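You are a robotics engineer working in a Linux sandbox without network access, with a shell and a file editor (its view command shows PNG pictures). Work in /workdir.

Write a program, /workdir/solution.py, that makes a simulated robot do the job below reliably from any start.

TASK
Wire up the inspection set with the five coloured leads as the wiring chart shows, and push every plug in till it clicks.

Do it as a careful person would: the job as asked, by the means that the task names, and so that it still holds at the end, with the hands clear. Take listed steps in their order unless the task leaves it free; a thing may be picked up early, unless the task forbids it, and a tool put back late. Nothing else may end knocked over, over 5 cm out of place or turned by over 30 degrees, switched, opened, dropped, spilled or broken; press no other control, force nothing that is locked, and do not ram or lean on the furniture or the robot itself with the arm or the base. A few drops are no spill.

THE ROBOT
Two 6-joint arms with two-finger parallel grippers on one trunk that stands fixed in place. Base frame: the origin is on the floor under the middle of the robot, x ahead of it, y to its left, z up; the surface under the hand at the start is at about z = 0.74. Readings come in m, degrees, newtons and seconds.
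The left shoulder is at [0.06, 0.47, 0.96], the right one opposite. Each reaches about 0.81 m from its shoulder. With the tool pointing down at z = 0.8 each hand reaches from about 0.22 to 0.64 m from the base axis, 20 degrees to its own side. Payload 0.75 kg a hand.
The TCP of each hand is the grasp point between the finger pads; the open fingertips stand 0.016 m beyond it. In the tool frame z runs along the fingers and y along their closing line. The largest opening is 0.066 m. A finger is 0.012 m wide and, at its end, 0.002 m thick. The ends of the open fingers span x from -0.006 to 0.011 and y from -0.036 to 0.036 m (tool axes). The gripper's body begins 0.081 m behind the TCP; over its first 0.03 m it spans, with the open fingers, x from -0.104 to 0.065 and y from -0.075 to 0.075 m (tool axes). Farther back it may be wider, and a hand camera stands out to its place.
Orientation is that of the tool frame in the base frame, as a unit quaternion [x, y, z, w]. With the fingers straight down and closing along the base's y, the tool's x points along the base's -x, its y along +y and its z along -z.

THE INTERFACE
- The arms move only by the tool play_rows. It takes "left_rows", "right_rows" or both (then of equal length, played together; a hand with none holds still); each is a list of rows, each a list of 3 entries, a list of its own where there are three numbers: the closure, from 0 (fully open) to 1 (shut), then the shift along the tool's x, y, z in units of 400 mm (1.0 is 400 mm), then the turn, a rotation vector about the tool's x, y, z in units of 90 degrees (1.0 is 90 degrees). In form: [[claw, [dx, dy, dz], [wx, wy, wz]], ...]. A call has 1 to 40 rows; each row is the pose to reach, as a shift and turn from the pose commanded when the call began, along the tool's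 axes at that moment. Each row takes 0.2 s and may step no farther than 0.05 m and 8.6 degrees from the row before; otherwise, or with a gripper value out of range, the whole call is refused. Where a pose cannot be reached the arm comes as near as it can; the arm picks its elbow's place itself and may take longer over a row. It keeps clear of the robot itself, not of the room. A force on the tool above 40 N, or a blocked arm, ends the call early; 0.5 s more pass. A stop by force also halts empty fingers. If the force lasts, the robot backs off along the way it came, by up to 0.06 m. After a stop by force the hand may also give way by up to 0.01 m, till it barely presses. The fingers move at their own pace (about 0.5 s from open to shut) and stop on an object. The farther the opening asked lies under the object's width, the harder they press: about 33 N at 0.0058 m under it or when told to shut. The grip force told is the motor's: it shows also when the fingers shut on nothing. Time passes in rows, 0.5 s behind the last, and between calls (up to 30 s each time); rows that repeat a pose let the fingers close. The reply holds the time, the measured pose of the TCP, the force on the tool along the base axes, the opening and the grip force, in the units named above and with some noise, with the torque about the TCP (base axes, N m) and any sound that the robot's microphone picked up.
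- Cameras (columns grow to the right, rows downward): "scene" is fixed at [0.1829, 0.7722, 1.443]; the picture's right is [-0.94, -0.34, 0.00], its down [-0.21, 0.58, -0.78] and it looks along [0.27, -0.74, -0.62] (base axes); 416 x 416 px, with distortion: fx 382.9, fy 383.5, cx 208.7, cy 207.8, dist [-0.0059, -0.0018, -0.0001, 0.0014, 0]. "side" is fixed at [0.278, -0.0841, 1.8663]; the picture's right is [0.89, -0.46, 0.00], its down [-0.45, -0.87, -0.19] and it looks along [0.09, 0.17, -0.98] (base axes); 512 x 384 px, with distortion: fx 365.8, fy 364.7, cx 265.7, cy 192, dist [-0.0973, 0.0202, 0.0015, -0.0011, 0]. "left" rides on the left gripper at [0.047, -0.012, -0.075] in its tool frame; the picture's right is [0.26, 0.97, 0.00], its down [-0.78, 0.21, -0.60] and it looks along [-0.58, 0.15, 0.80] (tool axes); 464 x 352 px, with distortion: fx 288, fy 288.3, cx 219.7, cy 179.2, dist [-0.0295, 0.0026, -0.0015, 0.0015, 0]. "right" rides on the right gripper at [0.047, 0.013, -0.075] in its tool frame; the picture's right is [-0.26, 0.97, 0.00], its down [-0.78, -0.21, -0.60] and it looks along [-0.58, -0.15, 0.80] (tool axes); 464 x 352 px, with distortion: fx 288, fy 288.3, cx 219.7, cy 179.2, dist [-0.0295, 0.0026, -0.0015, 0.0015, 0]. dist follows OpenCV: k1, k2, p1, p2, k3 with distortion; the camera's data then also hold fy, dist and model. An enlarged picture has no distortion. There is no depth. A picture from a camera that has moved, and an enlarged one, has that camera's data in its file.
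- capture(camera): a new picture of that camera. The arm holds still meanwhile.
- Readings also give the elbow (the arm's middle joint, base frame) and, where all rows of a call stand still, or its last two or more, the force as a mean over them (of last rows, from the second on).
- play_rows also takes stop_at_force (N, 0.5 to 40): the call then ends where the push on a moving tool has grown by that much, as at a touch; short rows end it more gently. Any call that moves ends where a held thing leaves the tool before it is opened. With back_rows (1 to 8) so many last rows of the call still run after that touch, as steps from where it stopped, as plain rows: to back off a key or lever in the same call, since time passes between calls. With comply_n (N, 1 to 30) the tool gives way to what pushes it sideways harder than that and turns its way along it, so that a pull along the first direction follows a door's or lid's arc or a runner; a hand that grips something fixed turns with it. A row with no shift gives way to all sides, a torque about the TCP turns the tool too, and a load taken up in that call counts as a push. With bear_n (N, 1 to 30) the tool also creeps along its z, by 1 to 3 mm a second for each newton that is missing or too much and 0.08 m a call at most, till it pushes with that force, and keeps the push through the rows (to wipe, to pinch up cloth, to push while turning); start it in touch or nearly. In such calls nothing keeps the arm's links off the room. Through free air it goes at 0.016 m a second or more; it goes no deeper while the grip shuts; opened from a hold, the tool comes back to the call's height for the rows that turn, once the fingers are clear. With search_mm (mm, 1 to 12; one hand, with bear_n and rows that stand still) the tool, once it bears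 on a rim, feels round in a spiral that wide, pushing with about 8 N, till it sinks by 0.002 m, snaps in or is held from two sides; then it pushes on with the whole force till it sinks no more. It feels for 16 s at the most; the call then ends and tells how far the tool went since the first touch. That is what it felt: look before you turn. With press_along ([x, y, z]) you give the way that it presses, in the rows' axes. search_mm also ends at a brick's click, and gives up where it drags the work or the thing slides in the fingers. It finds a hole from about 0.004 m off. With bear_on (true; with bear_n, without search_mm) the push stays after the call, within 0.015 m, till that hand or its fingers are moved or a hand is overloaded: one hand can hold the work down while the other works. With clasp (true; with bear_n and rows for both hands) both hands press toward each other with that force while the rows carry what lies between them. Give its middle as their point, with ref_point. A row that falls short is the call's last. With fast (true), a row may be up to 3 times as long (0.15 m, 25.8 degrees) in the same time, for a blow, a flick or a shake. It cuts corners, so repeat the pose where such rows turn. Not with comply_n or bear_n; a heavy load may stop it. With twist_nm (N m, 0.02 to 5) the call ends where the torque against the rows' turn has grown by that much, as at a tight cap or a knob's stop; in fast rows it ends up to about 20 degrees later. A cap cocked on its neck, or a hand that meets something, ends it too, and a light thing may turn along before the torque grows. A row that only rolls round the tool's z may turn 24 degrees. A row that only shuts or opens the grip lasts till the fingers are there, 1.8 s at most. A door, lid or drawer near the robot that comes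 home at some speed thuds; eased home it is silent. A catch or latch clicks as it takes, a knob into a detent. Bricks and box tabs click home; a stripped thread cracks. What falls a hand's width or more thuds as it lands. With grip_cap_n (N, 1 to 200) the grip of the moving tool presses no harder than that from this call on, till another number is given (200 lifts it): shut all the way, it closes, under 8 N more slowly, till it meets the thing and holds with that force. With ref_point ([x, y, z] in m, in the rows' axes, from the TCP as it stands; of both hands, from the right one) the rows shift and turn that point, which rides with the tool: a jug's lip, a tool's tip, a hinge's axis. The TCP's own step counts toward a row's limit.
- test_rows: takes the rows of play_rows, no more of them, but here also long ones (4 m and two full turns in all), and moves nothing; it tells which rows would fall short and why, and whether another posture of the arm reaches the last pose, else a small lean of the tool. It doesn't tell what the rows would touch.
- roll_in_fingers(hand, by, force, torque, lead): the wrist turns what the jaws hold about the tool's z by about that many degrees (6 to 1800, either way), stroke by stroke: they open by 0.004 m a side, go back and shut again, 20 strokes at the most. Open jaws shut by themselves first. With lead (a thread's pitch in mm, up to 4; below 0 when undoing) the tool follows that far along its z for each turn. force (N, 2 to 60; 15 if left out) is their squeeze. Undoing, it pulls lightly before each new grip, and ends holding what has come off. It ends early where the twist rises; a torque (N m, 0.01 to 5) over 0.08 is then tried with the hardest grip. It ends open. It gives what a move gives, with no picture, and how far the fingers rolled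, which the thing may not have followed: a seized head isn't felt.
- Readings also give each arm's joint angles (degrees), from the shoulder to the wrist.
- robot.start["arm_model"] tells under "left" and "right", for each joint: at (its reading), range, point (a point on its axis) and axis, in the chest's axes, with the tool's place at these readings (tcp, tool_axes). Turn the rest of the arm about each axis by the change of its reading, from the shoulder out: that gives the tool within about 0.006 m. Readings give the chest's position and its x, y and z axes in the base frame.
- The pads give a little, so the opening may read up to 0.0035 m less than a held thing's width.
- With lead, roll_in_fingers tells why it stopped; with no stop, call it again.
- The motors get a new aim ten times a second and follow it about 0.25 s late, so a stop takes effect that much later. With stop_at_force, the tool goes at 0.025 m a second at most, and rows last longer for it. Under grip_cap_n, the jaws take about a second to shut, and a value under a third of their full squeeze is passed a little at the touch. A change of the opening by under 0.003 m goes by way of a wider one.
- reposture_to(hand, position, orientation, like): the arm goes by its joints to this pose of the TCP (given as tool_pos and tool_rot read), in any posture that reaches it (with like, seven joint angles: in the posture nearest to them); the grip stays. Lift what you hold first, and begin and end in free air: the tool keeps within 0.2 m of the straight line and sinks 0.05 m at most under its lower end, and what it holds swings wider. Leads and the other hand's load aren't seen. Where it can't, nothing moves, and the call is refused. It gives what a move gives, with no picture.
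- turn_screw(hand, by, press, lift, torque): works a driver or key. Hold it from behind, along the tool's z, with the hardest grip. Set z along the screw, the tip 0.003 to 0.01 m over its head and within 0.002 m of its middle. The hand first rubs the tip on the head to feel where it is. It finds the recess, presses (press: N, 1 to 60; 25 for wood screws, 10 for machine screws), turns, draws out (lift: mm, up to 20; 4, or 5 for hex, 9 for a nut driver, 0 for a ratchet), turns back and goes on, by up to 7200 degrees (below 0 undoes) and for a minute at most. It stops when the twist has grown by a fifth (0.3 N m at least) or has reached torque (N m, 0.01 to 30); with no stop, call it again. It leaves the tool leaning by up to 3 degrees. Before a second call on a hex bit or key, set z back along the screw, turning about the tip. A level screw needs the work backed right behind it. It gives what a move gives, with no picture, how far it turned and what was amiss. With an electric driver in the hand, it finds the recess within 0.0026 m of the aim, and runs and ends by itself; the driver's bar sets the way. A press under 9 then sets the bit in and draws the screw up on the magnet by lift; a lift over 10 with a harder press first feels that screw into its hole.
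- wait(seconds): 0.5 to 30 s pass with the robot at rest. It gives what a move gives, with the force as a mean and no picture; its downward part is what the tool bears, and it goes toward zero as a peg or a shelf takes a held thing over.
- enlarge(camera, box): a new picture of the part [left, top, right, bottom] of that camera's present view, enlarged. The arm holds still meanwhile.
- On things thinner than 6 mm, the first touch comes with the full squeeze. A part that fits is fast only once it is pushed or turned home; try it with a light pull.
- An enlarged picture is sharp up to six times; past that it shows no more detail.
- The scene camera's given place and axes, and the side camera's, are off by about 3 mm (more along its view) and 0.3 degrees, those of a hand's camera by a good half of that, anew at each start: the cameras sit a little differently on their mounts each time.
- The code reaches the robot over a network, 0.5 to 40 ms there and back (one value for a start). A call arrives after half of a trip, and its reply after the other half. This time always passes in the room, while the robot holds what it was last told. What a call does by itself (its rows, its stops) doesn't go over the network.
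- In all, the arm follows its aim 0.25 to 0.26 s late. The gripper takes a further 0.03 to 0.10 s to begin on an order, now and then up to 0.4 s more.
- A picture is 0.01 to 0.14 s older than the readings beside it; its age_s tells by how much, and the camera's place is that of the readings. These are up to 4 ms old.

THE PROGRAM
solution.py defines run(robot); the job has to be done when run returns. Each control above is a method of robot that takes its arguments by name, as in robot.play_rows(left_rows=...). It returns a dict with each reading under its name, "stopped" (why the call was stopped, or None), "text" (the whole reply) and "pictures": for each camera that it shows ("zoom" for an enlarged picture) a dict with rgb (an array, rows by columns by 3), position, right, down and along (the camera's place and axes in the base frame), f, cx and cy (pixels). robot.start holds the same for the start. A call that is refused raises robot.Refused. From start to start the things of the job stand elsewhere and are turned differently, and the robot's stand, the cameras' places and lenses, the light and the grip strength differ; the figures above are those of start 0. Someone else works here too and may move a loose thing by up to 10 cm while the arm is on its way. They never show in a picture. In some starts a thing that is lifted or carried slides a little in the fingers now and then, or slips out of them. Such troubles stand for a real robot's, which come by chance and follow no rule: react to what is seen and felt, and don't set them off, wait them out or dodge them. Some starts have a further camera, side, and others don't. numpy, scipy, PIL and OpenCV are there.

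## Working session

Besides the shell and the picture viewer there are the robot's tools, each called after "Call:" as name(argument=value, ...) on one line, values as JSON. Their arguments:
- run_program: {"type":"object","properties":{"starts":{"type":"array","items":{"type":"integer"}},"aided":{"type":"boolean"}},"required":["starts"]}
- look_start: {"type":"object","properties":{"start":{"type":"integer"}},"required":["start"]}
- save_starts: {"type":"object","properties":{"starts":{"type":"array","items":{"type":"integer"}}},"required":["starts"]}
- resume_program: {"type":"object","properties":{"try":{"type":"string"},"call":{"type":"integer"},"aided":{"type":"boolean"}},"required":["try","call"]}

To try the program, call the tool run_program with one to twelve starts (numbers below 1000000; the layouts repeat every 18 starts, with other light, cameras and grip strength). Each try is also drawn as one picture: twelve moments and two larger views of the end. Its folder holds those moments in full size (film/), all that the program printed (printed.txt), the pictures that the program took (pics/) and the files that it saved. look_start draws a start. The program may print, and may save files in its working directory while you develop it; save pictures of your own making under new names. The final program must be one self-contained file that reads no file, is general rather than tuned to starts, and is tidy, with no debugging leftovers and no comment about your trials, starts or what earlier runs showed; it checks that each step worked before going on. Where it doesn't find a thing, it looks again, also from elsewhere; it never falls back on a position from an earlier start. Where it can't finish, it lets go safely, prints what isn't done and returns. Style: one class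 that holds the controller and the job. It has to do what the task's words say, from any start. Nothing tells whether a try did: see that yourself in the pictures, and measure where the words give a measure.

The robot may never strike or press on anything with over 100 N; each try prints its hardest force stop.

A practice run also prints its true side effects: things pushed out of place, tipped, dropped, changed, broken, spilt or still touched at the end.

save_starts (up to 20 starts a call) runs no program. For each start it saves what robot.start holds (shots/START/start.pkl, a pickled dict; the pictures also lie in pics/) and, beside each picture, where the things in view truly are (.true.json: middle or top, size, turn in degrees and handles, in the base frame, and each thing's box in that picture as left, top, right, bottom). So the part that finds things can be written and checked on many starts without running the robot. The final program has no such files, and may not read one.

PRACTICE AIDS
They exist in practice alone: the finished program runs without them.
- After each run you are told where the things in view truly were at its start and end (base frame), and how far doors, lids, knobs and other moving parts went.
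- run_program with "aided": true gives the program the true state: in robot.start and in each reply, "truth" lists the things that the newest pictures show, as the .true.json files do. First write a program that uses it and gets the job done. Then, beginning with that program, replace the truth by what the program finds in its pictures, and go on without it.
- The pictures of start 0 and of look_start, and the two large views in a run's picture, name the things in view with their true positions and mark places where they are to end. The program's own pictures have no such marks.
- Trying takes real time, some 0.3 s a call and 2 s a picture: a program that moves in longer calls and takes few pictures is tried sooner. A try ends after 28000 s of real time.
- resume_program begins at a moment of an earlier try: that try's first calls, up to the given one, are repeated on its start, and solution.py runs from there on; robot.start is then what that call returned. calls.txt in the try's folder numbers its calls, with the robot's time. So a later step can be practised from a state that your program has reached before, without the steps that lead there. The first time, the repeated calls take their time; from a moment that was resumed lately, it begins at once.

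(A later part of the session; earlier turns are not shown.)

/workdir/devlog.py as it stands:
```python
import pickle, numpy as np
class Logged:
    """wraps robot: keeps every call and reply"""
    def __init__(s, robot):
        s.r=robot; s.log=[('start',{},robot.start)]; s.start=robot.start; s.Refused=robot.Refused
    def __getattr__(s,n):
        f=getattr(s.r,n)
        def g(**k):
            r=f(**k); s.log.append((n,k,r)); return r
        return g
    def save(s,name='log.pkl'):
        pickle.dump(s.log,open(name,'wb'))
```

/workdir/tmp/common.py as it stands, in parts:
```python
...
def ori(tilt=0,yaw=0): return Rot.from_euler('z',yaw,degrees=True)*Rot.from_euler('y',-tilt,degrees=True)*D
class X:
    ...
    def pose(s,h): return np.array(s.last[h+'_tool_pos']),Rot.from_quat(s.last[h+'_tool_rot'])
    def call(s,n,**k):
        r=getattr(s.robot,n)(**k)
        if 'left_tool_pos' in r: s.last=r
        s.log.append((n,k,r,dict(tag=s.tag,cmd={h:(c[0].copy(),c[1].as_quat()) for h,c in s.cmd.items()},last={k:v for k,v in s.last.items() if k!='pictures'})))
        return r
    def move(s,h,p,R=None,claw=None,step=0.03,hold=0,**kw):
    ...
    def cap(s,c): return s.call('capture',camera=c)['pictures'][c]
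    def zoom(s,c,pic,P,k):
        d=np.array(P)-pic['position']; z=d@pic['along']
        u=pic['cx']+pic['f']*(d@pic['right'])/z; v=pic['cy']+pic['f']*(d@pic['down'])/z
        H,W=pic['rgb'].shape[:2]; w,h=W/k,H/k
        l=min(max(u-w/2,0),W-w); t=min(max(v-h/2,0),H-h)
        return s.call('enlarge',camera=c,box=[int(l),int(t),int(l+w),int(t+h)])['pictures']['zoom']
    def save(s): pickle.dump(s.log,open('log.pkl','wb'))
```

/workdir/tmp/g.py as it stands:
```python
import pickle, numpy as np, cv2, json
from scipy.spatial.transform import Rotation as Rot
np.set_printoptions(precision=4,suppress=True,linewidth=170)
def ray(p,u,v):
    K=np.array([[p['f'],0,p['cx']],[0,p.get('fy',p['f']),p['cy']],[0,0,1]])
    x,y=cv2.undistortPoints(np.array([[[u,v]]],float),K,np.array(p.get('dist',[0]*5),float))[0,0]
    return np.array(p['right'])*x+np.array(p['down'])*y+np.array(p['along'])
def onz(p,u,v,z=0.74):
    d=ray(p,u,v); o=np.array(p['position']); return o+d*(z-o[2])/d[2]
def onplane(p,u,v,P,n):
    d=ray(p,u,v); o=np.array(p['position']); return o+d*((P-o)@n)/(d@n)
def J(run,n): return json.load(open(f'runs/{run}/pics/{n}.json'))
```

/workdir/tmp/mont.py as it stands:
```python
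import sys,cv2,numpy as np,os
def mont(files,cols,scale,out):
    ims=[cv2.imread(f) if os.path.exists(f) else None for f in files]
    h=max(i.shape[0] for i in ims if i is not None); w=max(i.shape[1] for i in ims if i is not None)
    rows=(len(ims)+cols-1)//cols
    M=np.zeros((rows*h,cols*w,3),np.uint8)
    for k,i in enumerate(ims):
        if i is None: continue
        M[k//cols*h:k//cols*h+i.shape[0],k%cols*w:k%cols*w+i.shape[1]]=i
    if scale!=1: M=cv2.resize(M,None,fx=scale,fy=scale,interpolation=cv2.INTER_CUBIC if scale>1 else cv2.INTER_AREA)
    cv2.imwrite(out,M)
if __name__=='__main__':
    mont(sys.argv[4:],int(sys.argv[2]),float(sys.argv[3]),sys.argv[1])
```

```bash
cd /workdir; cat >> tmp/g.py <<'E'
from scipy.ndimage import map_coordinates, gaussian_filter
def camR(p):
    M=np.array([p['right'],p['down'],p['along']],float).T
    u,s,vt=np.linalg.svd(M); return u@vt
def proj(p,Pc):
    x=Pc[:,0]/Pc[:,2]; y=Pc[:,1]/Pc[:,2]
    if 'dist' in p:
        k1,k2,p1,p2,k3=p['dist']; r=x*x+y*y; r=np.minimum(r,2); s=1+k1*r+k2*r*r
        x,y=x*s+2*p1*x*y+p2*(r+2*x*x),y*s+p1*(r+2*y*y)+2*p2*x*y
    return np.c_[p['cx']+p['f']*x,p['cy']+p.get('fy',p['f'])*y]
E
cat > tmp/ba0.py <<'E'
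import sys; sys.path.insert(0,'tmp')
from g import *
from scipy.optimize import least_squares
log=pickle.load(open('runs/004_start0/log.pkl','rb'))
views=[]
for i,(n,k,r,m) in enumerate(log):
    if n=='capture': views.append(dict(cam=k['camera'],pics=[r['pictures'][k['camera']]],read=m['last'],i=i))
    if n=='enlarge': views[-1]['pics'].append(r['pictures']['zoom'])
views=[v for v in views if v['cam']!='side']
# x,y,yaw,w,v0,v1 ; sockets: u,v,a,b,round ; led du
dev={'bar':([0.548,0.41,0,0.062,0.002,0.070],[(0,0.039,0.009,0.009,1)]),
'drv':([0.549,0.272,0,0.112,0.002,0.079],[(0.03,0.038,0.009,0.009,1),(-0.03,0.038,0.009,0.009,1)]),
'pc':([0.549,0.046,0,0.245,0.002,0.087],[(0.09,0.038,0.0085,0.0085,1),(0.03,0.038,0.0085,0.0085,1),(-0.03,0.038,0.011,0.009,0),(-0.09,0.038,0.012,0.007,0)]),
'sen':([0.551,-0.14,0,0.045,0.002,0.07],[(0,0.038,0.0085,0.0085,1)]),
'area':([0.551,-0.233,0,0.052,0.002,0.073],[(0,0.038,0.011,0.009,0)]),
'dep':([0.551,-0.352,0,0.095,0.002,0.078],[(0,0.038,0.012,0.007,0)])}
names=list(dev)
def pack():
    x=[]
    for n in names:
        x+=dev[n][0]
        for s in dev[n][1]: x+=list(s[:4])+[s[2]+0.007,0.0]
    return np.array(x,float)
def model(x):
    P=[];N=[];K=[];C=[];i=0
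    for di,n in enumerate(names):
        X,Y,yaw,w,v0,v1=x[i:i+6]; i+=6
        U=np.array([-np.sin(yaw),np.cos(yaw),0]); V=np.array([0,0,1.]); O=np.array([X,Y,0.74])
        pts=[];nn=[];kk=[]
        m=int(dev[n][0][3]/0.006)
        for t in np.linspace(-.46,.46,m): pts+=[(t*w,v1),(t*w,v0)]; nn+=[(0,1),(0,-1)]; kk+=[0,1]
        for t in np.linspace(.08,.92,12): pts+=[(w/2,v0+t*(v1-v0)),(-w/2,v0+t*(v1-v0))]; nn+=[(1,0),(-1,0)]; kk+=[2,2]
        for s in dev[n][1]:
            u,v,a,b,lu,lv=x[i:i+6]; i+=6
            C.append(O+U*u+V*v)
            if s[4]:
                for t in np.arange(16)*np.pi/8: pts.append((u+a*np.cos(t),v+b*np.sin(t))); nn.append((-np.cos(t),-np.sin(t))); kk.append(3)
            else:
                for t in(-.7,-.25,.25,.7):
                    pts+=[(u+t*a,v+b),(u+t*a,v-b),(u+a,v+t*b),(u-a,v+t*b)]; nn+=[(0,-1),(0,1),(-1,0),(1,0)]; kk+=[3]*4
            for t in np.arange(6)*np.pi/3: pts.append((u-lu+0.0016*np.cos(t),v+lv+0.0016*np.sin(t))); nn.append((-np.cos(t),-np.sin(t))); kk.append(4)
        pts=np.array(pts);nn=np.array(nn)
        P.append(O+pts[:,:1]*U+pts[:,1:]*V); N.append(nn[:,:1]*U+nn[:,1:]*V); K+=kk
    return np.vstack(P),np.vstack(N),np.array(K),np.array(C)
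def tocam(v,d,P):
    p=v['pics'][0]; R=camR(p)@Rot.from_rotvec(d[3:]).as_matrix()
    return (P-p['position']-d[:3])@R
x=pack()
for v in views:
    for p in v['pics']:
        p['g']=np.log(gaussian_filter(p['rgb'].min(2).astype(float),0.7)+25)
    p=v['pics'][0]; v['d']=np.zeros(6)
    if v['cam']=='scene': continue
    P,N,K,C=model(x)
    best=(-1e9,None); sel=K==3; g=gaussian_filter(p['g'],1.0)
    for a in np.radians(np.arange(-7,7.1,.5)):
      for b in np.radians(np.arange(-7,7.1,.5)):
        for c in np.radians([-3,0,3]):
            d=np.array([0,0,0,a,b,c])
            q=proj(p,tocam(v,d,np.vstack([P[sel]-N[sel]*0.003,P[sel]+N[sel]*0.003])))
            ok=((q>0)&(q<[463,351])).all(1); n=sel.sum(); ok=ok[:n]&ok[n:]
            val=map_coordinates(g,q.T[::-1],order=1); df=np.clip(val[:n]-val[n:],-.5,.5)[ok]
            s=df.sum()
            if s>best[0]: best=(s,d)
    v['d']=best[1]; print(v['cam'],v['i'],best[0],np.degrees(best[1][3:]))
def search(v,p,P,N,K,mm):
    Pc=tocam(v,v['d'],P); q=proj(p,Pc); H,W=p['g'].shape
    dq=proj(p,tocam(v,v['d'],P+N*0.001))-q
    # normal in picture
    T=np.cross(N,[1,0,0]); tq=proj(p,tocam(v,v['d'],P+T*0.001))-q; nq=np.c_[tq[:,1],-tq[:,0]]; nq/=np.linalg.norm(nq,axis=1)[:,None]; nq*=np.sign((nq*dq).sum(1))[:,None]
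    sc=np.abs((nq*dq).sum(1))
    ok=(Pc[:,2]>0.03)&(q>6).all(1)&(q<[W-7,H-7]).all(1)&(sc>0.5)
    idx=np.where(ok)[0]
    if len(idx)==0: return idx,q[idx],nq[idx]
    t=np.arange(-16,16.01,.5); Q=q[idx,None]+nq[idx,None]*t[None,:,None]
    val=map_coordinates(p['g'],[Q[...,1],Q[...,0]],order=1,mode='nearest')
    lin=np.exp(val); der=(lin[:,:-2]-lin[:,2:]); tt=t[1:-1]
    rr=np.clip(sc[idx]*mm,1.5,14)
    j=np.argmax(der*np.exp(-.5*(tt[None]/rr[:,None])**2),1).clip(2,len(tt)-3); ar=np.arange(len(idx))
    for _ in range(2): j=(j+(der[ar,j+1]>der[ar,j])*1-(der[ar,j-1]>der[ar,j])*1).clip(2,len(tt)-3)
    a,b,c=der[ar,j-1],der[ar,j],der[ar,j+1]; off=tt[j]+.25*np.clip((a-c)/(a-2*b+c-1e-9),-2,2)
    light=lin[ar,(j-4).clip(0)]; lev=np.percentile(light,70)
    good=(b>0.06*lev)&(light>0.7*lev)&(np.abs(off)<2*rr)
    return idx[good],(q[idx]+nq[idx]*off[:,None])[good],nq[idx][good]
from scipy.sparse import lil_matrix
x0=x.copy()
for it,mm in enumerate([4,4,3,3,2,2,1.5,1,1,.7,.7]):
    P,N,K,C=model(x)
    for v in views:
        v['obs']=[search(v,p,P,N,K,mm) for p in v['pics']]
    def resv(v,d,P):
        r=[((proj(p,tocam(v,d,P[i]))-q)*n).sum(1) for p,(i,q,n) in zip(v['pics'],v['obs'])]
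        return np.concatenate(r)
    for inner in range(3):
        P=model(x)[0]; dP=[(model(x+np.eye(len(x))[k]*1e-6)[0]) for k in range(len(x))]
        nx=len(x); Hh=np.zeros((nx+6*len(views),)*2); gg=np.zeros(len(Hh)); allr=[]
        for vi,v in enumerate(views):
            r=resv(v,v['d'],P); allr.append(r)
            Jx=np.array([(resv(v,v['d'],Q)-r)/1e-6 for Q in dP]+[(resv(v,v['d']+np.eye(6)[k]*1e-6,P)-r)/1e-6 for k in range(6)]).T
            w=1/(1+(r/max(mm*0.7,0.5))**2)/0.25
            ii=np.r_[np.arange(nx),nx+6*vi+np.arange(6)]
            Hh[np.ix_(ii,ii)]+=Jx.T@(Jx*w[:,None]); gg[ii]+=Jx.T@(w*r)
            s=np.array([.003]*3+[.005]*3) if v['cam']=='scene' else np.array([.008]*3+[.06]*3)
            k=nx+6*vi+np.arange(6); Hh[k,k]+=1/s**2; gg[k]+=v['d']/s**2
        s=np.full(nx,0.01); i=0
        for n in names:
            s[i+2]=0.1; s[i+4]=0.0005; i+=6+6*len(dev[n][1])
        k=np.arange(nx); Hh[k,k]+=1/s**2; gg[k]+=(x-x0)/s**2
        st=-np.linalg.solve(Hh,gg); x=x+st[:nx]
        for vi,v in enumerate(views): v['d']=v['d']+st[nx+6*vi:nx+6*vi+6]
    allr=np.concatenate(allr); print(it,len(allr),np.median(np.abs(allr)))
i=0
for n in names:
    print(n,x[i:i+6]*[1,1,57.3,1000,1000,1000]); i+=6
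    for s in dev[n][1]: print('    ',x[i:i+6]*1000); i+=6
P=model(x)[0]; ims=[]
for v in views:
    R=camR(v['pics'][0]); print(v['cam'],v['i'],v['d'][:3]*1000,np.degrees(R@v['d'][3:]).round(2),sum(len(o[0]) for o in v['obs']),np.median(np.abs(resv(v,v['d'],P))).round(2))
    p=v['pics'][0]; im=p['rgb'][...,::-1].copy()
    for q in proj(p,tocam(v,v['d'],P)): cv2.circle(im,tuple(int(round(a)) for a in q),1,(0,0,255),-1)
    cv2.imwrite(f'tmp/v{v["i"]:03d}.png',im)
pickle.dump((x,[{k:(v[k] if k!='pics' else [{a:b for a,b in v[k][0].items() if a not in('g','rgb')}]) for k in v if k!='obs'} for v in views]),open('tmp/ba0.pkl','wb'))
E
time python3 tmp/ba0.py
```

```text
left 14 13.0 [-2.5  1.   0. ]
left 17 21.971746984849702 [-2.   0.5  0. ]
left 20 24.629993904507234 [-1.5  0.5  0. ]
left 23 26.45816907926092 [-1.   0.5  0. ]
left 26 17.702440631304164 [ 0.  -1.5  3. ]
left 29 14.589003978383733 [ 1. -1. -3.]
left 32 17.312067674297175 [ 0. -1.  0.]
left 35 12.517739070721476 [ 0.5 -1.   3. ]
left 38 12.376661945303477 [-1. -3. -3.]
left 40 15.520596011792879 [-0.5 -2.5  0. ]
left 42 15.150178495081834 [-0.5 -3.5 -3. ]
left 44 11.497651849379324 [3.  1.5 0. ]
right 48 30.274015028240996 [ 0.  -1.5  0. ]
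right 51 22.562314667156215 [ 0. -2.  0.]
right 54 23.262486889854465 [ 0. -2.  0.]
right 57 22.648649578901274 [ 0.  -1.5  0. ]
right 60 19.931146374826675 [ 0.  -1.5  0. ]
right 63 12.241524851053777 [-0.5 -0.5  3. ]
right 66 16.020869418386674 [-1. -1.  0.]
right 69 12.516038313777027 [-0.5 -0.5  0. ]
right 72 14.707308426895285 [-1.  -2.5  0. ]
right 75 18.566281012374255 [-1. -2.  0.]
right 78 17.469932720813937 [-0.5 -1.5  0. ]
right 80 11.837173597284032 [ 0. -1.  0.]
right 82 15.796205279599251 [-1. -1.  0.]
right 84 10.874783236387236 [-0.5 -1.   0. ]
right 86 8.877160398131249 [-1.5 -0.5  3. ]
0 4940 0.32008071843477326
1 5207 0.225908681872375
2 5146 0.19147791754506402
3 5152 0.1889182757707908
4 5121 0.1727504641666484
5 5113 0.16827807897738936
6 5075 0.16225142448629104
7 5048 0.15373964316534303
8 5040 0.15076836429549195
9 5035 0.1467404069650079
10 5032 0.1449617842404602
bar [ 0.5453  0.4151  0.2178 64.6772  1.83   71.7541]
     [ 0.2135 39.2722  8.516   8.4849 15.7868 -0.0346]
drv [  0.5454   0.279    0.089  115.1921   1.9811  81.8756]
     [30.3584 39.3803  8.5208  8.5083 15.7202 -0.1223]
     [-30.2235  39.388    7.5153   7.4838  15.6488  -0.1222]
pc [  0.5457   0.0523   0.1156 246.3374   2.106   86.9931]
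     [90.7969 39.4871  7.5591  7.5391 15.6011 -0.0922]
     [30.4209 39.4774  7.5921  7.5382 15.7887 -0.0429]
     [-30.1746  39.4675  10.5853   8.5639  15.6617  -0.0471]
     [-90.7634  39.4312  10.7047   6.6747  15.7069  -0.0354]
sen [ 0.5458 -0.1396  0.0957 44.5641  2.2541 76.9271]
     [ 0.025  39.5638  7.6242  7.6133 15.6853 -0.0842]
area [ 0.5461 -0.2357  0.0508 54.8865  2.0673 76.8528]
     [ 0.0077 39.3633 10.7258  8.6474 15.7509 -0.0626]
dep [ 0.5467 -0.3578  0.0619 95.2807  1.5002 76.4073]
     [-0.145  38.7714 10.718   6.6721 15.7704 -0.0217]
scene 3 [-3.2128  4.5524  1.482 ] [0.07 0.02 0.07] 557 0.08
left 14 [6.5687 2.7192 1.5184] [ 1.22 -0.85  2.16] 147 0.27
left 17 [6.7558 4.3364 1.2861] [ 1.54 -0.15  1.63] 244 0.21
left 20 [7.5346 4.5748 1.3989] [1.63 0.56 1.33] 229 0.23
left 23 [7.171  3.5546 0.4638] [1.71 0.78 1.23] 254 0.2
left 26 [6.0028 2.1424 0.533 ] [ 1.07  1.62 -0.01] 197 0.29
left 29 [5.3104 2.7149 0.6688] [0.88 1.55 0.23] 132 0.1
left 32 [4.2712 2.919  0.9133] [0.67 1.51 0.35] 195 0.15
left 35 [3.2548 2.7378 1.0866] [0.14 1.58 0.28] 140 0.1
left 38 [3.5301 1.4804 1.882 ] [-0.55  1.36 -0.13] 67 0.1
left 40 [4.5694 1.7003 1.783 ] [-0.14  1.61 -0.17] 87 0.1
left 42 [5.1468 1.511  1.739 ] [ 0.18  1.67 -0.37] 66 0.11
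left 44 [ 2.5674  5.5682 -9.2021] [ 1.67  3.38 -0.93] 77 0.13
right 48 [-0.5088 -1.9132  3.0066] [0.42 1.08 0.22] 257 0.15
right 51 [-2.322  -4.8429  1.7275] [ 0.61  0.9  -0.09] 279 0.31
right 54 [-2.8527 -5.9726  1.7213] [ 0.66  0.81 -0.19] 259 0.25
right 57 [-3.3391 -6.4093  1.3796] [ 0.67  0.69 -0.33] 268 0.26
right 60 [-4.9378 -8.075   0.9905] [ 0.85  0.41 -0.32] 238 0.19
right 63 [-2.1657 -6.5561  2.2389] [ 0.87 -0.09 -0.52] 171 0.12
right 66 [-1.1587 -5.1727  2.664 ] [ 0.8   0.26 -0.52] 178 0.08
right 69 [-1.2896 -4.6675  2.7162] [ 0.87  0.36 -0.36] 165 0.14
right 72 [-0.6474 -3.9528  2.8756] [ 0.85  0.55 -0.12] 190 0.1
right 75 [ 0.272  -2.325   3.2899] [0.72 0.74 0.07] 168 0.12
right 78 [ 0.3119 -2.2943  3.4775] [0.72 0.71 0.09] 118 0.1
right 80 [-0.9987 -4.163   2.5966] [ 0.85  0.36 -0.37] 102 0.08
right 82 [-1.2453 -5.1278  2.498 ] [ 0.88  0.23 -0.54] 97 0.06
right 84 [-1.988  -5.9889  2.2148] [ 0.9  -0.06 -0.54] 86 0.08
right 86 [-1.6072 -7.5361  1.9988] [ 0.81 -0.22 -0.63] 64 0.05
real	1m13.885s
user	1m45.564s
sys	0m0.519s
```

```bash
cd /workdir; cat >> tmp/g.py <<'E'
class Arm:
    def __init__(s,m,chest=(0,0,0.96)):
        k=[0,1,3,4,5,6]
        s.at=np.radians(np.array(m['at'])[k]); s.pt=np.array(m['point'])[k]+chest; s.ax=np.array(m['axis'])[k]; s.ax/=np.linalg.norm(s.ax,axis=1)[:,None]
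        s.tcp=np.array(m['tcp'])+chest; u,_,vt=np.linalg.svd(np.array(m['tool_axes']).T); s.R0=u@vt
    def fk(s,q):
        R=np.eye(3); t=np.zeros(3); A=[];P=[]
        for i in range(6):
            A.append(R@s.ax[i]); P.append(R@s.pt[i]+t)
            Ri=Rot.from_rotvec(s.ax[i]*(q[i]-s.at[i])).as_matrix()
            t=t+R@(s.pt[i]-Ri@s.pt[i]); R=R@Ri
        p=R@s.tcp+t; A=np.array(A);P=np.array(P)
        return p,R@s.R0,np.vstack([np.cross(A,p-P).T,A.T]),P
def qof(r,h): return np.radians(np.array(r[h+'_joint angles'])[[0,1,3,4,5,6]])
E
python3 - <<'E'
import sys; sys.path.insert(0,'tmp')
from g import *
log=pickle.load(open('runs/004_start0/log.pkl','rb'))
x,views=pickle.load(open('tmp/ba0.pkl','rb'))
arms={h:Arm(log[0][2]['arm_model'][h]) for h in('left','right')}
print(log[14][2].keys(), log[15][2].keys(), log[14][2]['text'])
for v in views[1:]:
    h=v['cam']; r=v['read']; q=qof(r,h); p,R,Jm,_=arms[h].fk(q)
    pr=np.array(r[h+'_tool_pos']); Rr=Rot.from_quat(r[h+'_tool_rot']).as_matrix()
    pic=v['pics'][0]; w=camR(pic)@v['d'][3:]; c=pic['position']
    ct=c+v['d'][:3]; ct=np.array([.5457,.0523,.74])+(ct-[.5457,.0523,.74])/1.008
    dp=ct-c+np.cross(w,pr-c)
    e=np.r_[dp,w]; dq=np.linalg.solve(Jm,e)
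    cmd=log[v['i']][3]['cmd'][h][0]
    print(h,v['i'],np.degrees(q).round(0),'fk',((p-pr)*1000).round(1),'cmd',((pr-cmd)*1000).round(1),'dp',(dp*1000).round(1),'dq',np.degrees(dq).round(2))
print(Rr.T@(c-pr), Rr.T@camR(pic))
E
```

```text
dict_keys(['stopped', 'text', 'taken', 'truth', 'pictures']) dict_keys(['stopped', 'text', '2.46 times; it has an f, cx and cy of its own', 'truth', 'pictures']) taken
left 14 [  22.    5.  137. -109.   16.  127.] fk [-0.2  0.2 -0.4] cmd [ 1.2 -2.2  6.5] dp [7.8 4.  1.8] dq [ 0.41  1.01 -1.41  4.58  2.55 -3.57]
left 17 [ 40.  13. 126. -84.  27. 113.] fk [ 0.1  0.4 -0.1] cmd [0.4 0.8 1.2] dp [7.8 5.8 0.6] dq [-0.56  0.9  -1.57  2.61  1.83 -2.97]
left 20 [ 53.  25. 105. -65.  38. 102.] fk [0.2 0.5 0. ] cmd [1.1 2.3 1.9] dp [ 8.4  6.5 -0.3] dq [-1.02  0.81 -1.72  2.4   1.61 -3.33]
left 23 [ 60.  38.  81. -54.  49.  93.] fk [ 0.   0.5 -0.5] cmd [-0.8  2.8  4. ] dp [ 8.   6.2 -1.6] dq [-0.94  0.99 -1.95  1.79  1.93 -2.76]
left 26 [ 50.  51.  54. -18.  62.  56.] fk [ 0.4 -0.1  0.3] cmd [-1.  -0.9  3. ] dp [ 5.4  3.4 -2.4] dq [-0.83  1.87 -3.54  1.36  3.08 -2.24]
left 29 [ 43.  38.  83. -18.  47.  53.] fk [ 0.  -0.1 -0.3] cmd [ -5.2   1.6 -11.9] dp [ 4.7  3.2 -2.1] dq [-0.78  1.26 -2.3   1.45  2.43 -2.05]
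left 32 [ 30.  27. 103. -17.  35.  43.] fk [0.1 0.4 0.2] cmd [ -4.   -1.8 -11.1] dp [ 3.7  2.5 -1.8] dq [-0.58  1.11 -1.97  1.44  2.31 -1.77]
left 35 [ 16.  20. 113. -10.  29.  24.] fk [-0.2 -0.2 -0.1] cmd [-2.8 -3.1 -5.1] dp [ 2.6  0.8 -1.9] dq [-0.33  1.06 -1.8   1.33  2.21 -1.31]
left 38 [13. 32. 92.  1. 55. 12.] fk [ 0.  -0.5 -0. ] cmd [-2.1 -3.7  3.3] dp [ 2.4 -1.8 -0.6] dq [-0.22  1.15 -1.99  1.    2.06 -0.89]
left 40 [25. 38. 81.  1. 61. 24.] fk [-0.4 -0.  -0.2] cmd [ 0.  -1.4  3.1] dp [ 3.1 -0.2 -0.8] dq [-0.46  1.43 -2.54  0.91  2.51 -1.04]
left 42 [36. 51. 56.  0. 72. 36.] fk [ 0.  -0.1  0.2] cmd [-0.1  0.   1.9] dp [ 3.6  0.8 -0.8] dq [-0.59  1.95 -3.64  0.88  3.16 -1.19]
left 44 [42. 68. 18.  0. 91. 41.] fk [-0.1  0.2  0.4] cmd [ 4.8 25.7 23.9] dp [ -1.2   6.9 -13.1] dq [ -0.76  10.18 -18.     1.06  11.46  -1.55]
right 48 [ 66.  70.  17. -39.  76.  70.] fk [-0.5  0.3  0.3] cmd [ -7.1 -21.   10. ] dp [ 0.6 -1.7 -0. ] dq [-0.42 -2.83  5.21  0.95 -2.16  1.05]
right 51 [ 61.  42.  74. -48.  53.  87.] fk [-0.4  0.3  0.1] cmd [ -9.9 -22.1  -8.9] dp [-1.2 -4.2 -0.9] dq [-0.41 -0.93  1.52  0.82 -1.03  0.01]
right 54 [ 56.  31.  96. -56.  43.  95.] fk [ 0.1 -0.3 -0.1] cmd [ -9.3 -21.7  -8.5] dp [-1.7 -4.8 -0.8] dq [-0.48 -0.86  1.31  0.69 -1.01 -0.03]
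right 57 [ 50.  22. 110. -63.  36. 100.] fk [-0.3  0.1  0.1] cmd [ -7.2 -22.1  -6. ] dp [-2.2 -4.9 -1. ] dq [-0.5  -0.75  1.15  0.48 -0.9   0.13]
right 60 [ 41.  14. 123. -73.  28. 104.] fk [0.1 0.  0.1] cmd [ -5.9 -19.8  -2.8] dp [-3.7 -5.8 -1. ] dq [-0.64 -0.92  1.52 -0.71 -1.09  1.22]
right 63 [ 31.  25. 102. -14.  38.  42.] fk [ 0.   0.1 -0.1] cmd [-10.4 -20.4   7.3] dp [-1.1 -4.   0.9] dq [-0.63 -0.76  1.14  0.83 -1.01 -0.43]
right 66 [ 39.  32.  90. -15.  45.  49.] fk [ 0.1 -0.1  0.1] cmd [ -8.3 -23.6   5.9] dp [-0.5 -3.3  0.9] dq [-0.54 -0.62  0.87  0.93 -0.63 -0.38]
right 69 [ 46.  40.  74. -15.  54.  54.] fk [-0.   0.1  0. ] cmd [-11.  -23.2   9.2] dp [-0.6 -3.   0.8] dq [-0.48 -0.79  1.23  0.91 -0.91 -0.29]
right 72 [ 51.  54.  48. -15.  68.  55.] fk [ 0.4 -0.2  0.4] cmd [ -9.1 -24.6   9.9] dp [-0.2 -2.7  0.8] dq [-0.47 -1.06  1.79  0.98 -1.15 -0.27]
right 75 [ 53.  71.  15. -14.  84.  54.] fk [-0.2  0.3 -0.2] cmd [ -9.2 -86.3   8.3] dp [ 0.6 -1.3  1. ] dq [-0.45 -3.27  6.23  1.02 -3.11  0.35]
right 78 [ 53.  71.  15. -14.  84.  53.] fk [ 0.2 -0.1  0.5] cmd [-30.6 -85.2  27.6] dp [ 0.7 -1.2  1.2] dq [-0.44 -3.18  6.04  1.01 -3.02  0.27]
right 80 [ 46.  45.  69. -14.  56.  53.] fk [-0.1 -0.2 -0.2] cmd [-32.4 -89.3   6. ] dp [-0.4 -2.6  0.9] dq [-0.45 -0.75  1.18  0.88 -0.89 -0.26]
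right 82 [ 40.  34.  89. -15.  46.  49.] fk [ 0.4 -0.2 -0.1] cmd [-34.8 -89.3  11.1] dp [-0.5 -3.1  0.9] dq [-0.54 -0.66  0.98  0.95 -0.79 -0.36]
right 84 [ 33.  28.  99. -13.  40.  42.] fk [-0.  -0.4 -0. ] cmd [-31.5 -86.2  12. ] dp [-1.  -3.4  1. ] dq [-0.58 -0.73  1.1   0.84 -1.   -0.38]
right 86 [ 23.  22. 110. -10.  34.  30.] fk [ 0.1  0.1 -0. ] cmd [-33.9 -85.9  13.3] dp [-0.4 -4.5  0.9] dq [-0.83 -0.61  0.88  1.01 -0.89 -0.79]
[ 0.0471  0.0124 -0.0753] [[-0.2563 -0.7764 -0.5757]
 [ 0.9666 -0.2066 -0.1517]
 [-0.0012 -0.5954  0.8035]]
```

```bash
cd /workdir; cat > tmp/e2.py <<'E'
def run(robot):
    x=X(robot)
    def show(h,tag):
        p,R=x.pose(h); c,Rc=x.cmd[h]
        print(tag,'t',x.last['time'],'cmd',(c*1000).round(1),'pos',(p*1000).round(1),'rot',np.degrees((R*Rc.inv()).as_rotvec()).round(1),'F',x.last[h+'_force'],'w',x.last[h+'_width'],x.last[h+'_gripper_force'],x.last['stopped'])
    def servo(h,p,R,n=4):
        for i in range(n):
            q,Q=x.pose(h); c,C=x.cmd[h]
            x.move(h,c+(p-q),(R*Q.inv())*C,hold=1); show(h,'servo')
    try:
        h='left'
        x.move('right',[0.38,-0.12,0.85],Rot.from_euler('z',60,degrees=True)*ori(50))
        p=np.array([0.45,0.14,0.82]); x.move(h,p,ori(35)); show(h,'go')
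        for i in range(3): x.call('wait',seconds=1); show(h,'wait')
        for ax in(2,1,0):
            for s in [1]*5+[-1]*8+[1]*3:
                p[ax]+=0.003*s; x.move(h,p); show(h,'step%d'%ax)
        pic=x.cap('right'); x.zoom('right',pic,p+[0,0,-0.01],4)
        R=ori(35,19); c=np.array([0.484,0.106,0.746])-[0.003,0.002,-0.002]
        z=R.apply([0,0,1]); g=c-z*0.014+[0,0,0.002]
        x.move(h,g+[0,0,0.03],R,claw=0.5); show(h,'hover'); servo(h,g+[0,0,0.02],R,2)
        x.cap(h)
        servo(h,g,R,3)
        x.cap(h); pic=x.cap('right'); x.zoom('right',pic,c,5)
        x.move(h,x.cmd[h][0],claw=1,hold=2); show(h,'shut')
        x.cap(h); x.zoom('right',pic,c,5)
        R=ori(35,0); s=np.array([0.541,0.139,0.781]); g=s-[0.028+0.012,0,0]-R.apply([0,0,0.014])
        x.move(h,x.cmd[h][0]+[-0.01,0,0.04]); show(h,'lift')
        x.move(h,g-[0.01,0,0],R); servo(h,g,R,4)
        pic=x.cap(h); x.zoom(h,pic,s,3); pic=x.cap('right'); x.zoom('right',pic,s-[0.02,0,0],5)
        ax=R.inv().apply([1,0,0])
        r=x.call('play_rows',left_rows=[[1,[0,0,0],[0,0,0]]]*5,bear_n=15,search_mm=5,press_along=list(ax)); print(r['text']); show(h,'search')
        x.cap(h); x.zoom('right',pic,s-[0.02,0,0],5)
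    finally: x.save()
E
cat tmp/common.py tmp/e2.py > solution.py
```

```text
(no output)
```

Call:
run_program(starts=[0], aided=true)

```text
start 0: the program ran to its end; ended at 74 s after 81 calls; force stops 0; side effects: wi white lead b is still touched; picture: runs/005_start0/film.png
truly, at the start (base frame, m): red lead middle [0.383, 0.244, 0.743]; red plug middle [0.453, 0.342, 0.747], turned -51.0 degrees; red plug middle [0.493, 0.292, 0.747], turned -51.0 degrees; white lead middle [0.362, 0.096, 0.743]; white plug middle [0.463, 0.166, 0.746], turned -71.0 degrees; white plug middle [0.484, 0.106, 0.746], turned -71.0 degrees; yellow lead middle [0.37, 0.01, 0.743]; yellow plug middle [0.482, 0.062, 0.746], turned -80.0 degrees; yellow plug middle [0.492, -0.001, 0.746], turned -80.0 degrees; green lead middle [0.316, -0.132, 0.743]; green plug middle [0.438, -0.114, 0.747], turned -97.0 degrees; green plug middle [0.43, -0.178, 0.747], turned -97.0 degrees; blue lead middle [0.227, -0.283, 0.742]; blue plug middle [0.335, -0.23, 0.746], turned -80.0 degrees; blue plug middle [0.347, -0.293, 0.746], turned -79.0 degrees
truly, at the end (base frame, m): red lead middle [0.383, 0.244, 0.743]; red plug middle [0.453, 0.342, 0.747], turned -51.0 degrees; red plug middle [0.493, 0.292, 0.747], turned -51.0 degrees; white lead middle [0.393, 0.153, 0.755]; white plug middle [0.497, 0.186, 0.746], turned -91.0 degrees; white plug middle [0.517, 0.152, 0.785], turned -90.0 degrees; yellow lead middle [0.37, 0.01, 0.743]; yellow plug middle [0.482, 0.062, 0.746], turned -80.0 degrees; yellow plug middle [0.492, -0.001, 0.746], turned -80.0 degrees; green lead middle [0.316, -0.132, 0.743]; green plug middle [0.438, -0.114, 0.747], turned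 -97.0 degrees; green plug middle [0.43, -0.178, 0.747], turned -97.0 degrees; blue lead middle [0.227, -0.283, 0.742]; blue plug middle [0.335, -0.23, 0.746], turned -80.0 degrees; blue plug middle [0.347, -0.293, 0.746], turned -79.0 degrees; wiring chart middle [0.803, 0.077, 0.888], turned -91.0 degrees
1, -1.2] w 0.0661 0.0 None
hover t 47.1 cmd [473.4 101.4 791.5] pos [474.9 103.6 795.4] rot [-0.3 -0.1 -0.4] F [-3.6, 4.8, 1.3] w 0.0329 0.1 None
servo t 48.1 cmd [471.9  99.2 777.5] pos [472.6 101.7 780. ] rot [-0.1  0.2  0.1] F [-3.8, 4.8, 1.7] w 0.0329 0.0 None
servo t 49.0 cmd [472.7  98.9 779. ] pos [474.8 100.2 781.5] rot [-0.2 -0.1  0.4] F [-2.3, 2.8, 1.2] w 0.0329 0.0 None
servo t 50.0 cmd [471.3 100.  759. ] pos [473.2 100.1 764.4] rot [-0.1 -0.   0.2] F [-1.4, 0.4, 2.0] w 0.0329 0.0 None
servo t 51.0 cmd [471.5 101.3 756. ] pos [473.9  99.3 762.6] rot [-0.5 -0.2  0.2] F [0.7, -0.8, 1.5] w 0.0329 0.1 None
servo t 51.9 cmd [471.  103.4 754.9] pos [473.5 100.3 761.3] rot [-0.7 -0.6 -0.1] F [1.2, -1.0, 1.2] w 0.0329 0.1 None
shut t 53.5 cmd [471.  103.4 754.9] pos [473.5 101.2 760.8] rot [-0.5 -0.5  0. ] F [-0.8, 1.8, 4.5] w 0.012 32.9 None
lift t 54.5 cmd [461.  103.4 794.9] pos [462.1 105.3 778.2] rot [0.8 0.8 0.1] F [3.4, -4.6, -3.2] w 0.012 33.1 None
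servo t 56.8 cmd [495.4 138.9 807.3] pos [488.2 142.8 787.6] rot [1.9 1.7 0.1] F [0.0, -0.7, -2.8] w 0.012 32.7 None
servo t 57.8 cmd [500.2 135.1 812.2] pos [493.8 138.3 793.5] rot [ 1.6  1.5 -0.2] F [-0.3, 1.0, -2.1] w 0.012 33.0 None
servo t 58.7 cmd [499.4 135.8 811.2] pos [493.7 137.9 793.8] rot [ 1.1  1.3 -0.2] F [-0.9, -1.2, -3.5] w 0.012 32.9 None
servo t 59.7 cmd [498.6 136.9 809.8] pos [494.2 139.8 794.7] rot [1.1 1.1 0.1] F [-0.2, 1.1, -2.5] w 0.012 33.3 None
time: 74.4
left_tool_pos: [0.5095, 0.143, 0.8004]
left_tool_rot: [0.009, 0.957, -0.001, 0.289]
left_force: [-13.1, 0.2, -5.4]
left_mean force: [-11.29, 1.4, -0.03]
left_ft_torque: [-0.08, 0.21, -0.11]
left_width: 0.0119
left_gripper_force: 33.1
left_joint angles: [43.8, 39.3, 0.0, 89.5, -43.6, 33.2, 76.2]
left_elbow: [0.2299, 0.3034, 1.1547]
right_tool_pos: [0.3611, -0.1096, 0.8861]
right_tool_rot: [-0.38, 0.853, 0.181, 0.308]
right_force: [-0.6, 0.1, 0.2]
right_mean force: [-0.13, -0.21, 0.32]
right_ft_torque: [0.01, -0.01, -0.04]
right_width: 0.0663
right_gripper_force: 0.1
right_joint angles: [48.4, 11.8, 0.0, 121.8, 40.6, 6.3, -38.6]
right_elbow: [0.1377, -0.3816, 1.2436]
left joints allow a turn about the tool's z of: [250.0, -100.0]
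the left tool went since the first touch: [0.0007, 0.0082, -0.0075]
chest position: [-0.0002, 0.0, 0.9599]
chest axes: [[1.0, 0.0, 0.0002], [0.0, 1.0, 0.0], [-0.0002, 0.0, 1.0]]
search t 74.4 cmd [498.6 136.9 809.8] pos [509.5 143.  800.4] rot [ 1.4  2.7 -1.3] F [-13.1, 0.2, -5.4] w 0.0119 33.1 None
```

```bash
cd /workdir; head -53 runs/005_start0/printed.txt | cut -d' ' -f1,4- | sed 's/ w 0.066.*//'; python3 tmp/mont.py tmp/a.png 4 1 $(ls runs/005_start0/pics/*.png | grep -v 000_ | grep -v right)
```

```text
go cmd [450. 140. 820.] pos [449.6 142.7 823. ] rot [0.1 0.6 0.5] F [-1.5, 2.4, -0.1]
wait cmd [450. 140. 820.] pos [450.  141.8 822.7] rot [0.  0.3 0.3] F [-3.0, 3.3, 2.4]
wait cmd [450. 140. 820.] pos [450.2 141.3 822.8] rot [0.  0.3 0.3] F [-3.0, 1.8, 1.5]
wait cmd [450. 140. 820.] pos [450.4 140.9 822.8] rot [0.  0.3 0.3] F [-2.2, 2.0, 1.0]
step2 cmd [450. 140. 823.] pos [450.2 140.7 822.6] rot [-0.   0.4  0.1] F [-1.9, 3.4, 0.1]
step2 cmd [450. 140. 826.] pos [449.6 140.4 822.8] rot [0.  0.6 0.3] F [-1.7, 4.0, 0.5]
step2 cmd [450. 140. 829.] pos [449.8 140.3 823.3] rot [0.2 0.3 0.2] F [-0.5, 0.7, -2.0]
step2 cmd [450. 140. 832.] pos [449.  141.1 822.9] rot [0.5 0.4 0.3] F [1.0, 0.0, -2.5]
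step2 cmd [450. 140. 835.] pos [448.2 141.8 822.6] rot [0.8 0.8 0. ] F [0.7, -0.6, -1.7]
step2 cmd [450. 140. 832.] pos [448.3 141.7 822.8] rot [0.8 0.8 0. ] F [-0.7, -1.1, -1.8]
step2 cmd [450. 140. 829.] pos [448.8 141.9 823.3] rot [0.8 0.6 0.2] F [-0.6, -0.8, -0.5]
step2 cmd [450. 140. 826.] pos [449.7 140.9 824. ] rot [0.4 0.3 0.2] F [0.2, -1.7, 0.7]
step2 cmd [450. 140. 823.] pos [450.6 139.8 824.5] rot [ 0.2 -0.   0.2] F [0.0, -0.9, -0.3]
step2 cmd [450. 140. 820.] pos [451.5 139.  825.3] rot [-0.2 -0.3  0.2] F [0.6, -1.2, 1.2]
step2 cmd [450. 140. 817.] pos [452.  138.  824.3] rot [-0.5 -0.5  0.2] F [0.4, -0.6, 1.6]
step2 cmd [450. 140. 814.] pos [452.4 137.9 821.6] rot [-0.6 -0.5  0. ] F [0.2, -0.8, 1.1]
step2 cmd [450. 140. 811.] pos [452.6 138.3 818.6] rot [-0.6 -0.5  0.3] F [0.4, -1.7, 1.1]
step2 cmd [450. 140. 814.] pos [451.9 137.8 817.7] rot [-0.5 -0.4  0.1] F [-0.2, 1.2, 0.6]
step2 cmd [450. 140. 817.] pos [451.4 138.6 817.3] rot [-0.4 -0.2  0. ] F [-0.4, 0.0, -0.5]
step2 cmd [450. 140. 820.] pos [450.4 139.3 816.8] rot [-0.   0.1  0.1] F [1.4, -1.4, -1.7]
step1 cmd [450. 143. 820.] pos [449.2 140.9 815.2] rot [0.2 0.3 0.2] F [3.5, -2.7, -1.5]
step1 cmd [450. 146. 820.] pos [449.1 144.5 813.1] rot [0.5 0.4 0.2] F [2.6, -3.0, -1.0]
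step1 cmd [450. 149. 820.] pos [448.6 148.9 810.3] rot [0.9 0.7 0.2] F [3.8, -3.6, -1.2]
step1 cmd [450. 152. 820.] pos [448.2 151.6 808.2] rot [1.1 0.8 0.1] F [3.2, -4.5, -2.8]
step1 cmd [450. 155. 820.] pos [448.5 155.2 808.6] rot [1.  0.8 0.2] F [3.9, -4.5, -2.9]
step1 cmd [450. 152. 820.] pos [448.5 155.3 808.7] rot [1.  0.8 0.2] F [0.3, -1.6, -1.8]
step1 cmd [450. 149. 820.] pos [447.9 152.9 809.6] rot [0.8 0.7 0. ] F [-1.3, 1.0, -1.3]
step1 cmd [450. 146. 820.] pos [448.7 150.2 812. ] rot [0.5 0.6 0.3] F [-0.6, 3.2, -0.6]
step1 cmd [450. 143. 820.] pos [449.3 146.2 814.8] rot [0.3 0.3 0.3] F [-1.4, 2.4, -0.6]
step1 cmd [450. 140. 820.] pos [450.  142.4 817.9] rot [-0.1  0.1  0.2] F [-2.1, 2.4, 0.2]
step1 cmd [450. 137. 820.] pos [449.6 138.6 820.5] rot [-0.3 -0.2  0.1] F [-2.1, 3.2, 1.2]
step1 cmd [450. 134. 820.] pos [450.9 135.5 823.4] rot [-0.4 -0.2  0.2] F [-2.7, 4.3, 0.2]
step1 cmd [450. 131. 820.] pos [451.1 132.4 824.1] rot [-0.5 -0.2  0.3] F [-2.6, 3.0, 0.0]
step1 cmd [450. 134. 820.] pos [451.1 132.3 824.1] rot [-0.5 -0.2  0.3] F [-0.1, -0.6, 0.8]
step1 cmd [450. 137. 820.] pos [450.6 134.5 822.2] rot [-0.2 -0.2  0.2] F [0.7, -2.8, 0.7]
step1 cmd [450. 140. 820.] pos [450.8 137.2 820.3] rot [-0.1 -0.   0.2] F [0.8, -2.0, -0.1]
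step0 cmd [453. 140. 820.] pos [451.6 138.4 820.1] rot [ 0.  -0.   0.3] F [-0.4, -0.6, 1.0]
step0 cmd [456. 140. 820.] pos [454.  140.4 820.4] rot [ 0.2 -0.   0.2] F [-3.2, 2.9, -0.4]
step0 cmd [459. 140. 820.] pos [456.9 141.4 821.6] rot [ 0.2 -0.   0.2] F [-2.7, 2.3, 1.0]
step0 cmd [462. 140. 820.] pos [460.3 141.2 823.9] rot [ 0.  -0.2  0.3] F [-3.7, 3.1, 1.7]
step0 cmd [465. 140. 820.] pos [463.7 141.  823.4] rot [ 0.  -0.2  0.3] F [-3.6, 2.6, 0.6]
step0 cmd [462. 140. 820.] pos [463.9 140.7 823.4] rot [-0.2 -0.2  0.4] F [-0.2, 1.0, 0.6]
step0 cmd [459. 140. 820.] pos [461.2 139.9 822.2] rot [-0.2 -0.2  0.4] F [1.8, -2.5, 0.5]
step0 cmd [456. 140. 820.] pos [457.2 140.3 819.1] rot [ 0.1 -0.   0.5] F [1.1, -2.1, -0.1]
step0 cmd [453. 140. 820.] pos [454.8 140.5 817.3] rot [0.1 0.2 0.4] F [2.2, -3.5, -0.6]
step0 cmd [450. 140. 820.] pos [452.5 138.8 816.9] rot [0.1 0.2 0.4] F [1.9, -1.5, 0.1]
step0 cmd [447. 140. 820.] pos [448.7 140.8 813.6] rot [0.4 0.4 0.5] F [2.2, -2.7, -1.0]
step0 cmd [444. 140. 820.] pos [445.  141.6 811.3] rot [0.7 0.6 0.5] F [2.0, -4.4, -2.2]
step0 cmd [441. 140. 820.] pos [441.8 141.7 809.5] rot [0.8 0.7 0.4] F [3.7, -3.5, -2.1]
step0 cmd [444. 140. 820.] pos [441.7 141.8 809.6] rot [0.8 0.7 0.2] F [1.7, -2.1, -2.0]
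step0 cmd [447. 140. 820.] pos [443.  143.  809.7] rot [1.1 0.8 0.1] F [-1.6, 0.5, -2.6]
step0 cmd [450. 140. 820.] pos [446.4 142.  812.2] rot [0.8 0.6 0.1] F [-1.8, 1.1, -1.2]
hover cmd [473.4 101.4 791.5] pos [474.9 103.6 795.4] rot [-0.3 -0.1 -0.4] F [-3.6, 4.8, 1.3] w 0.0329 0.1 None
```

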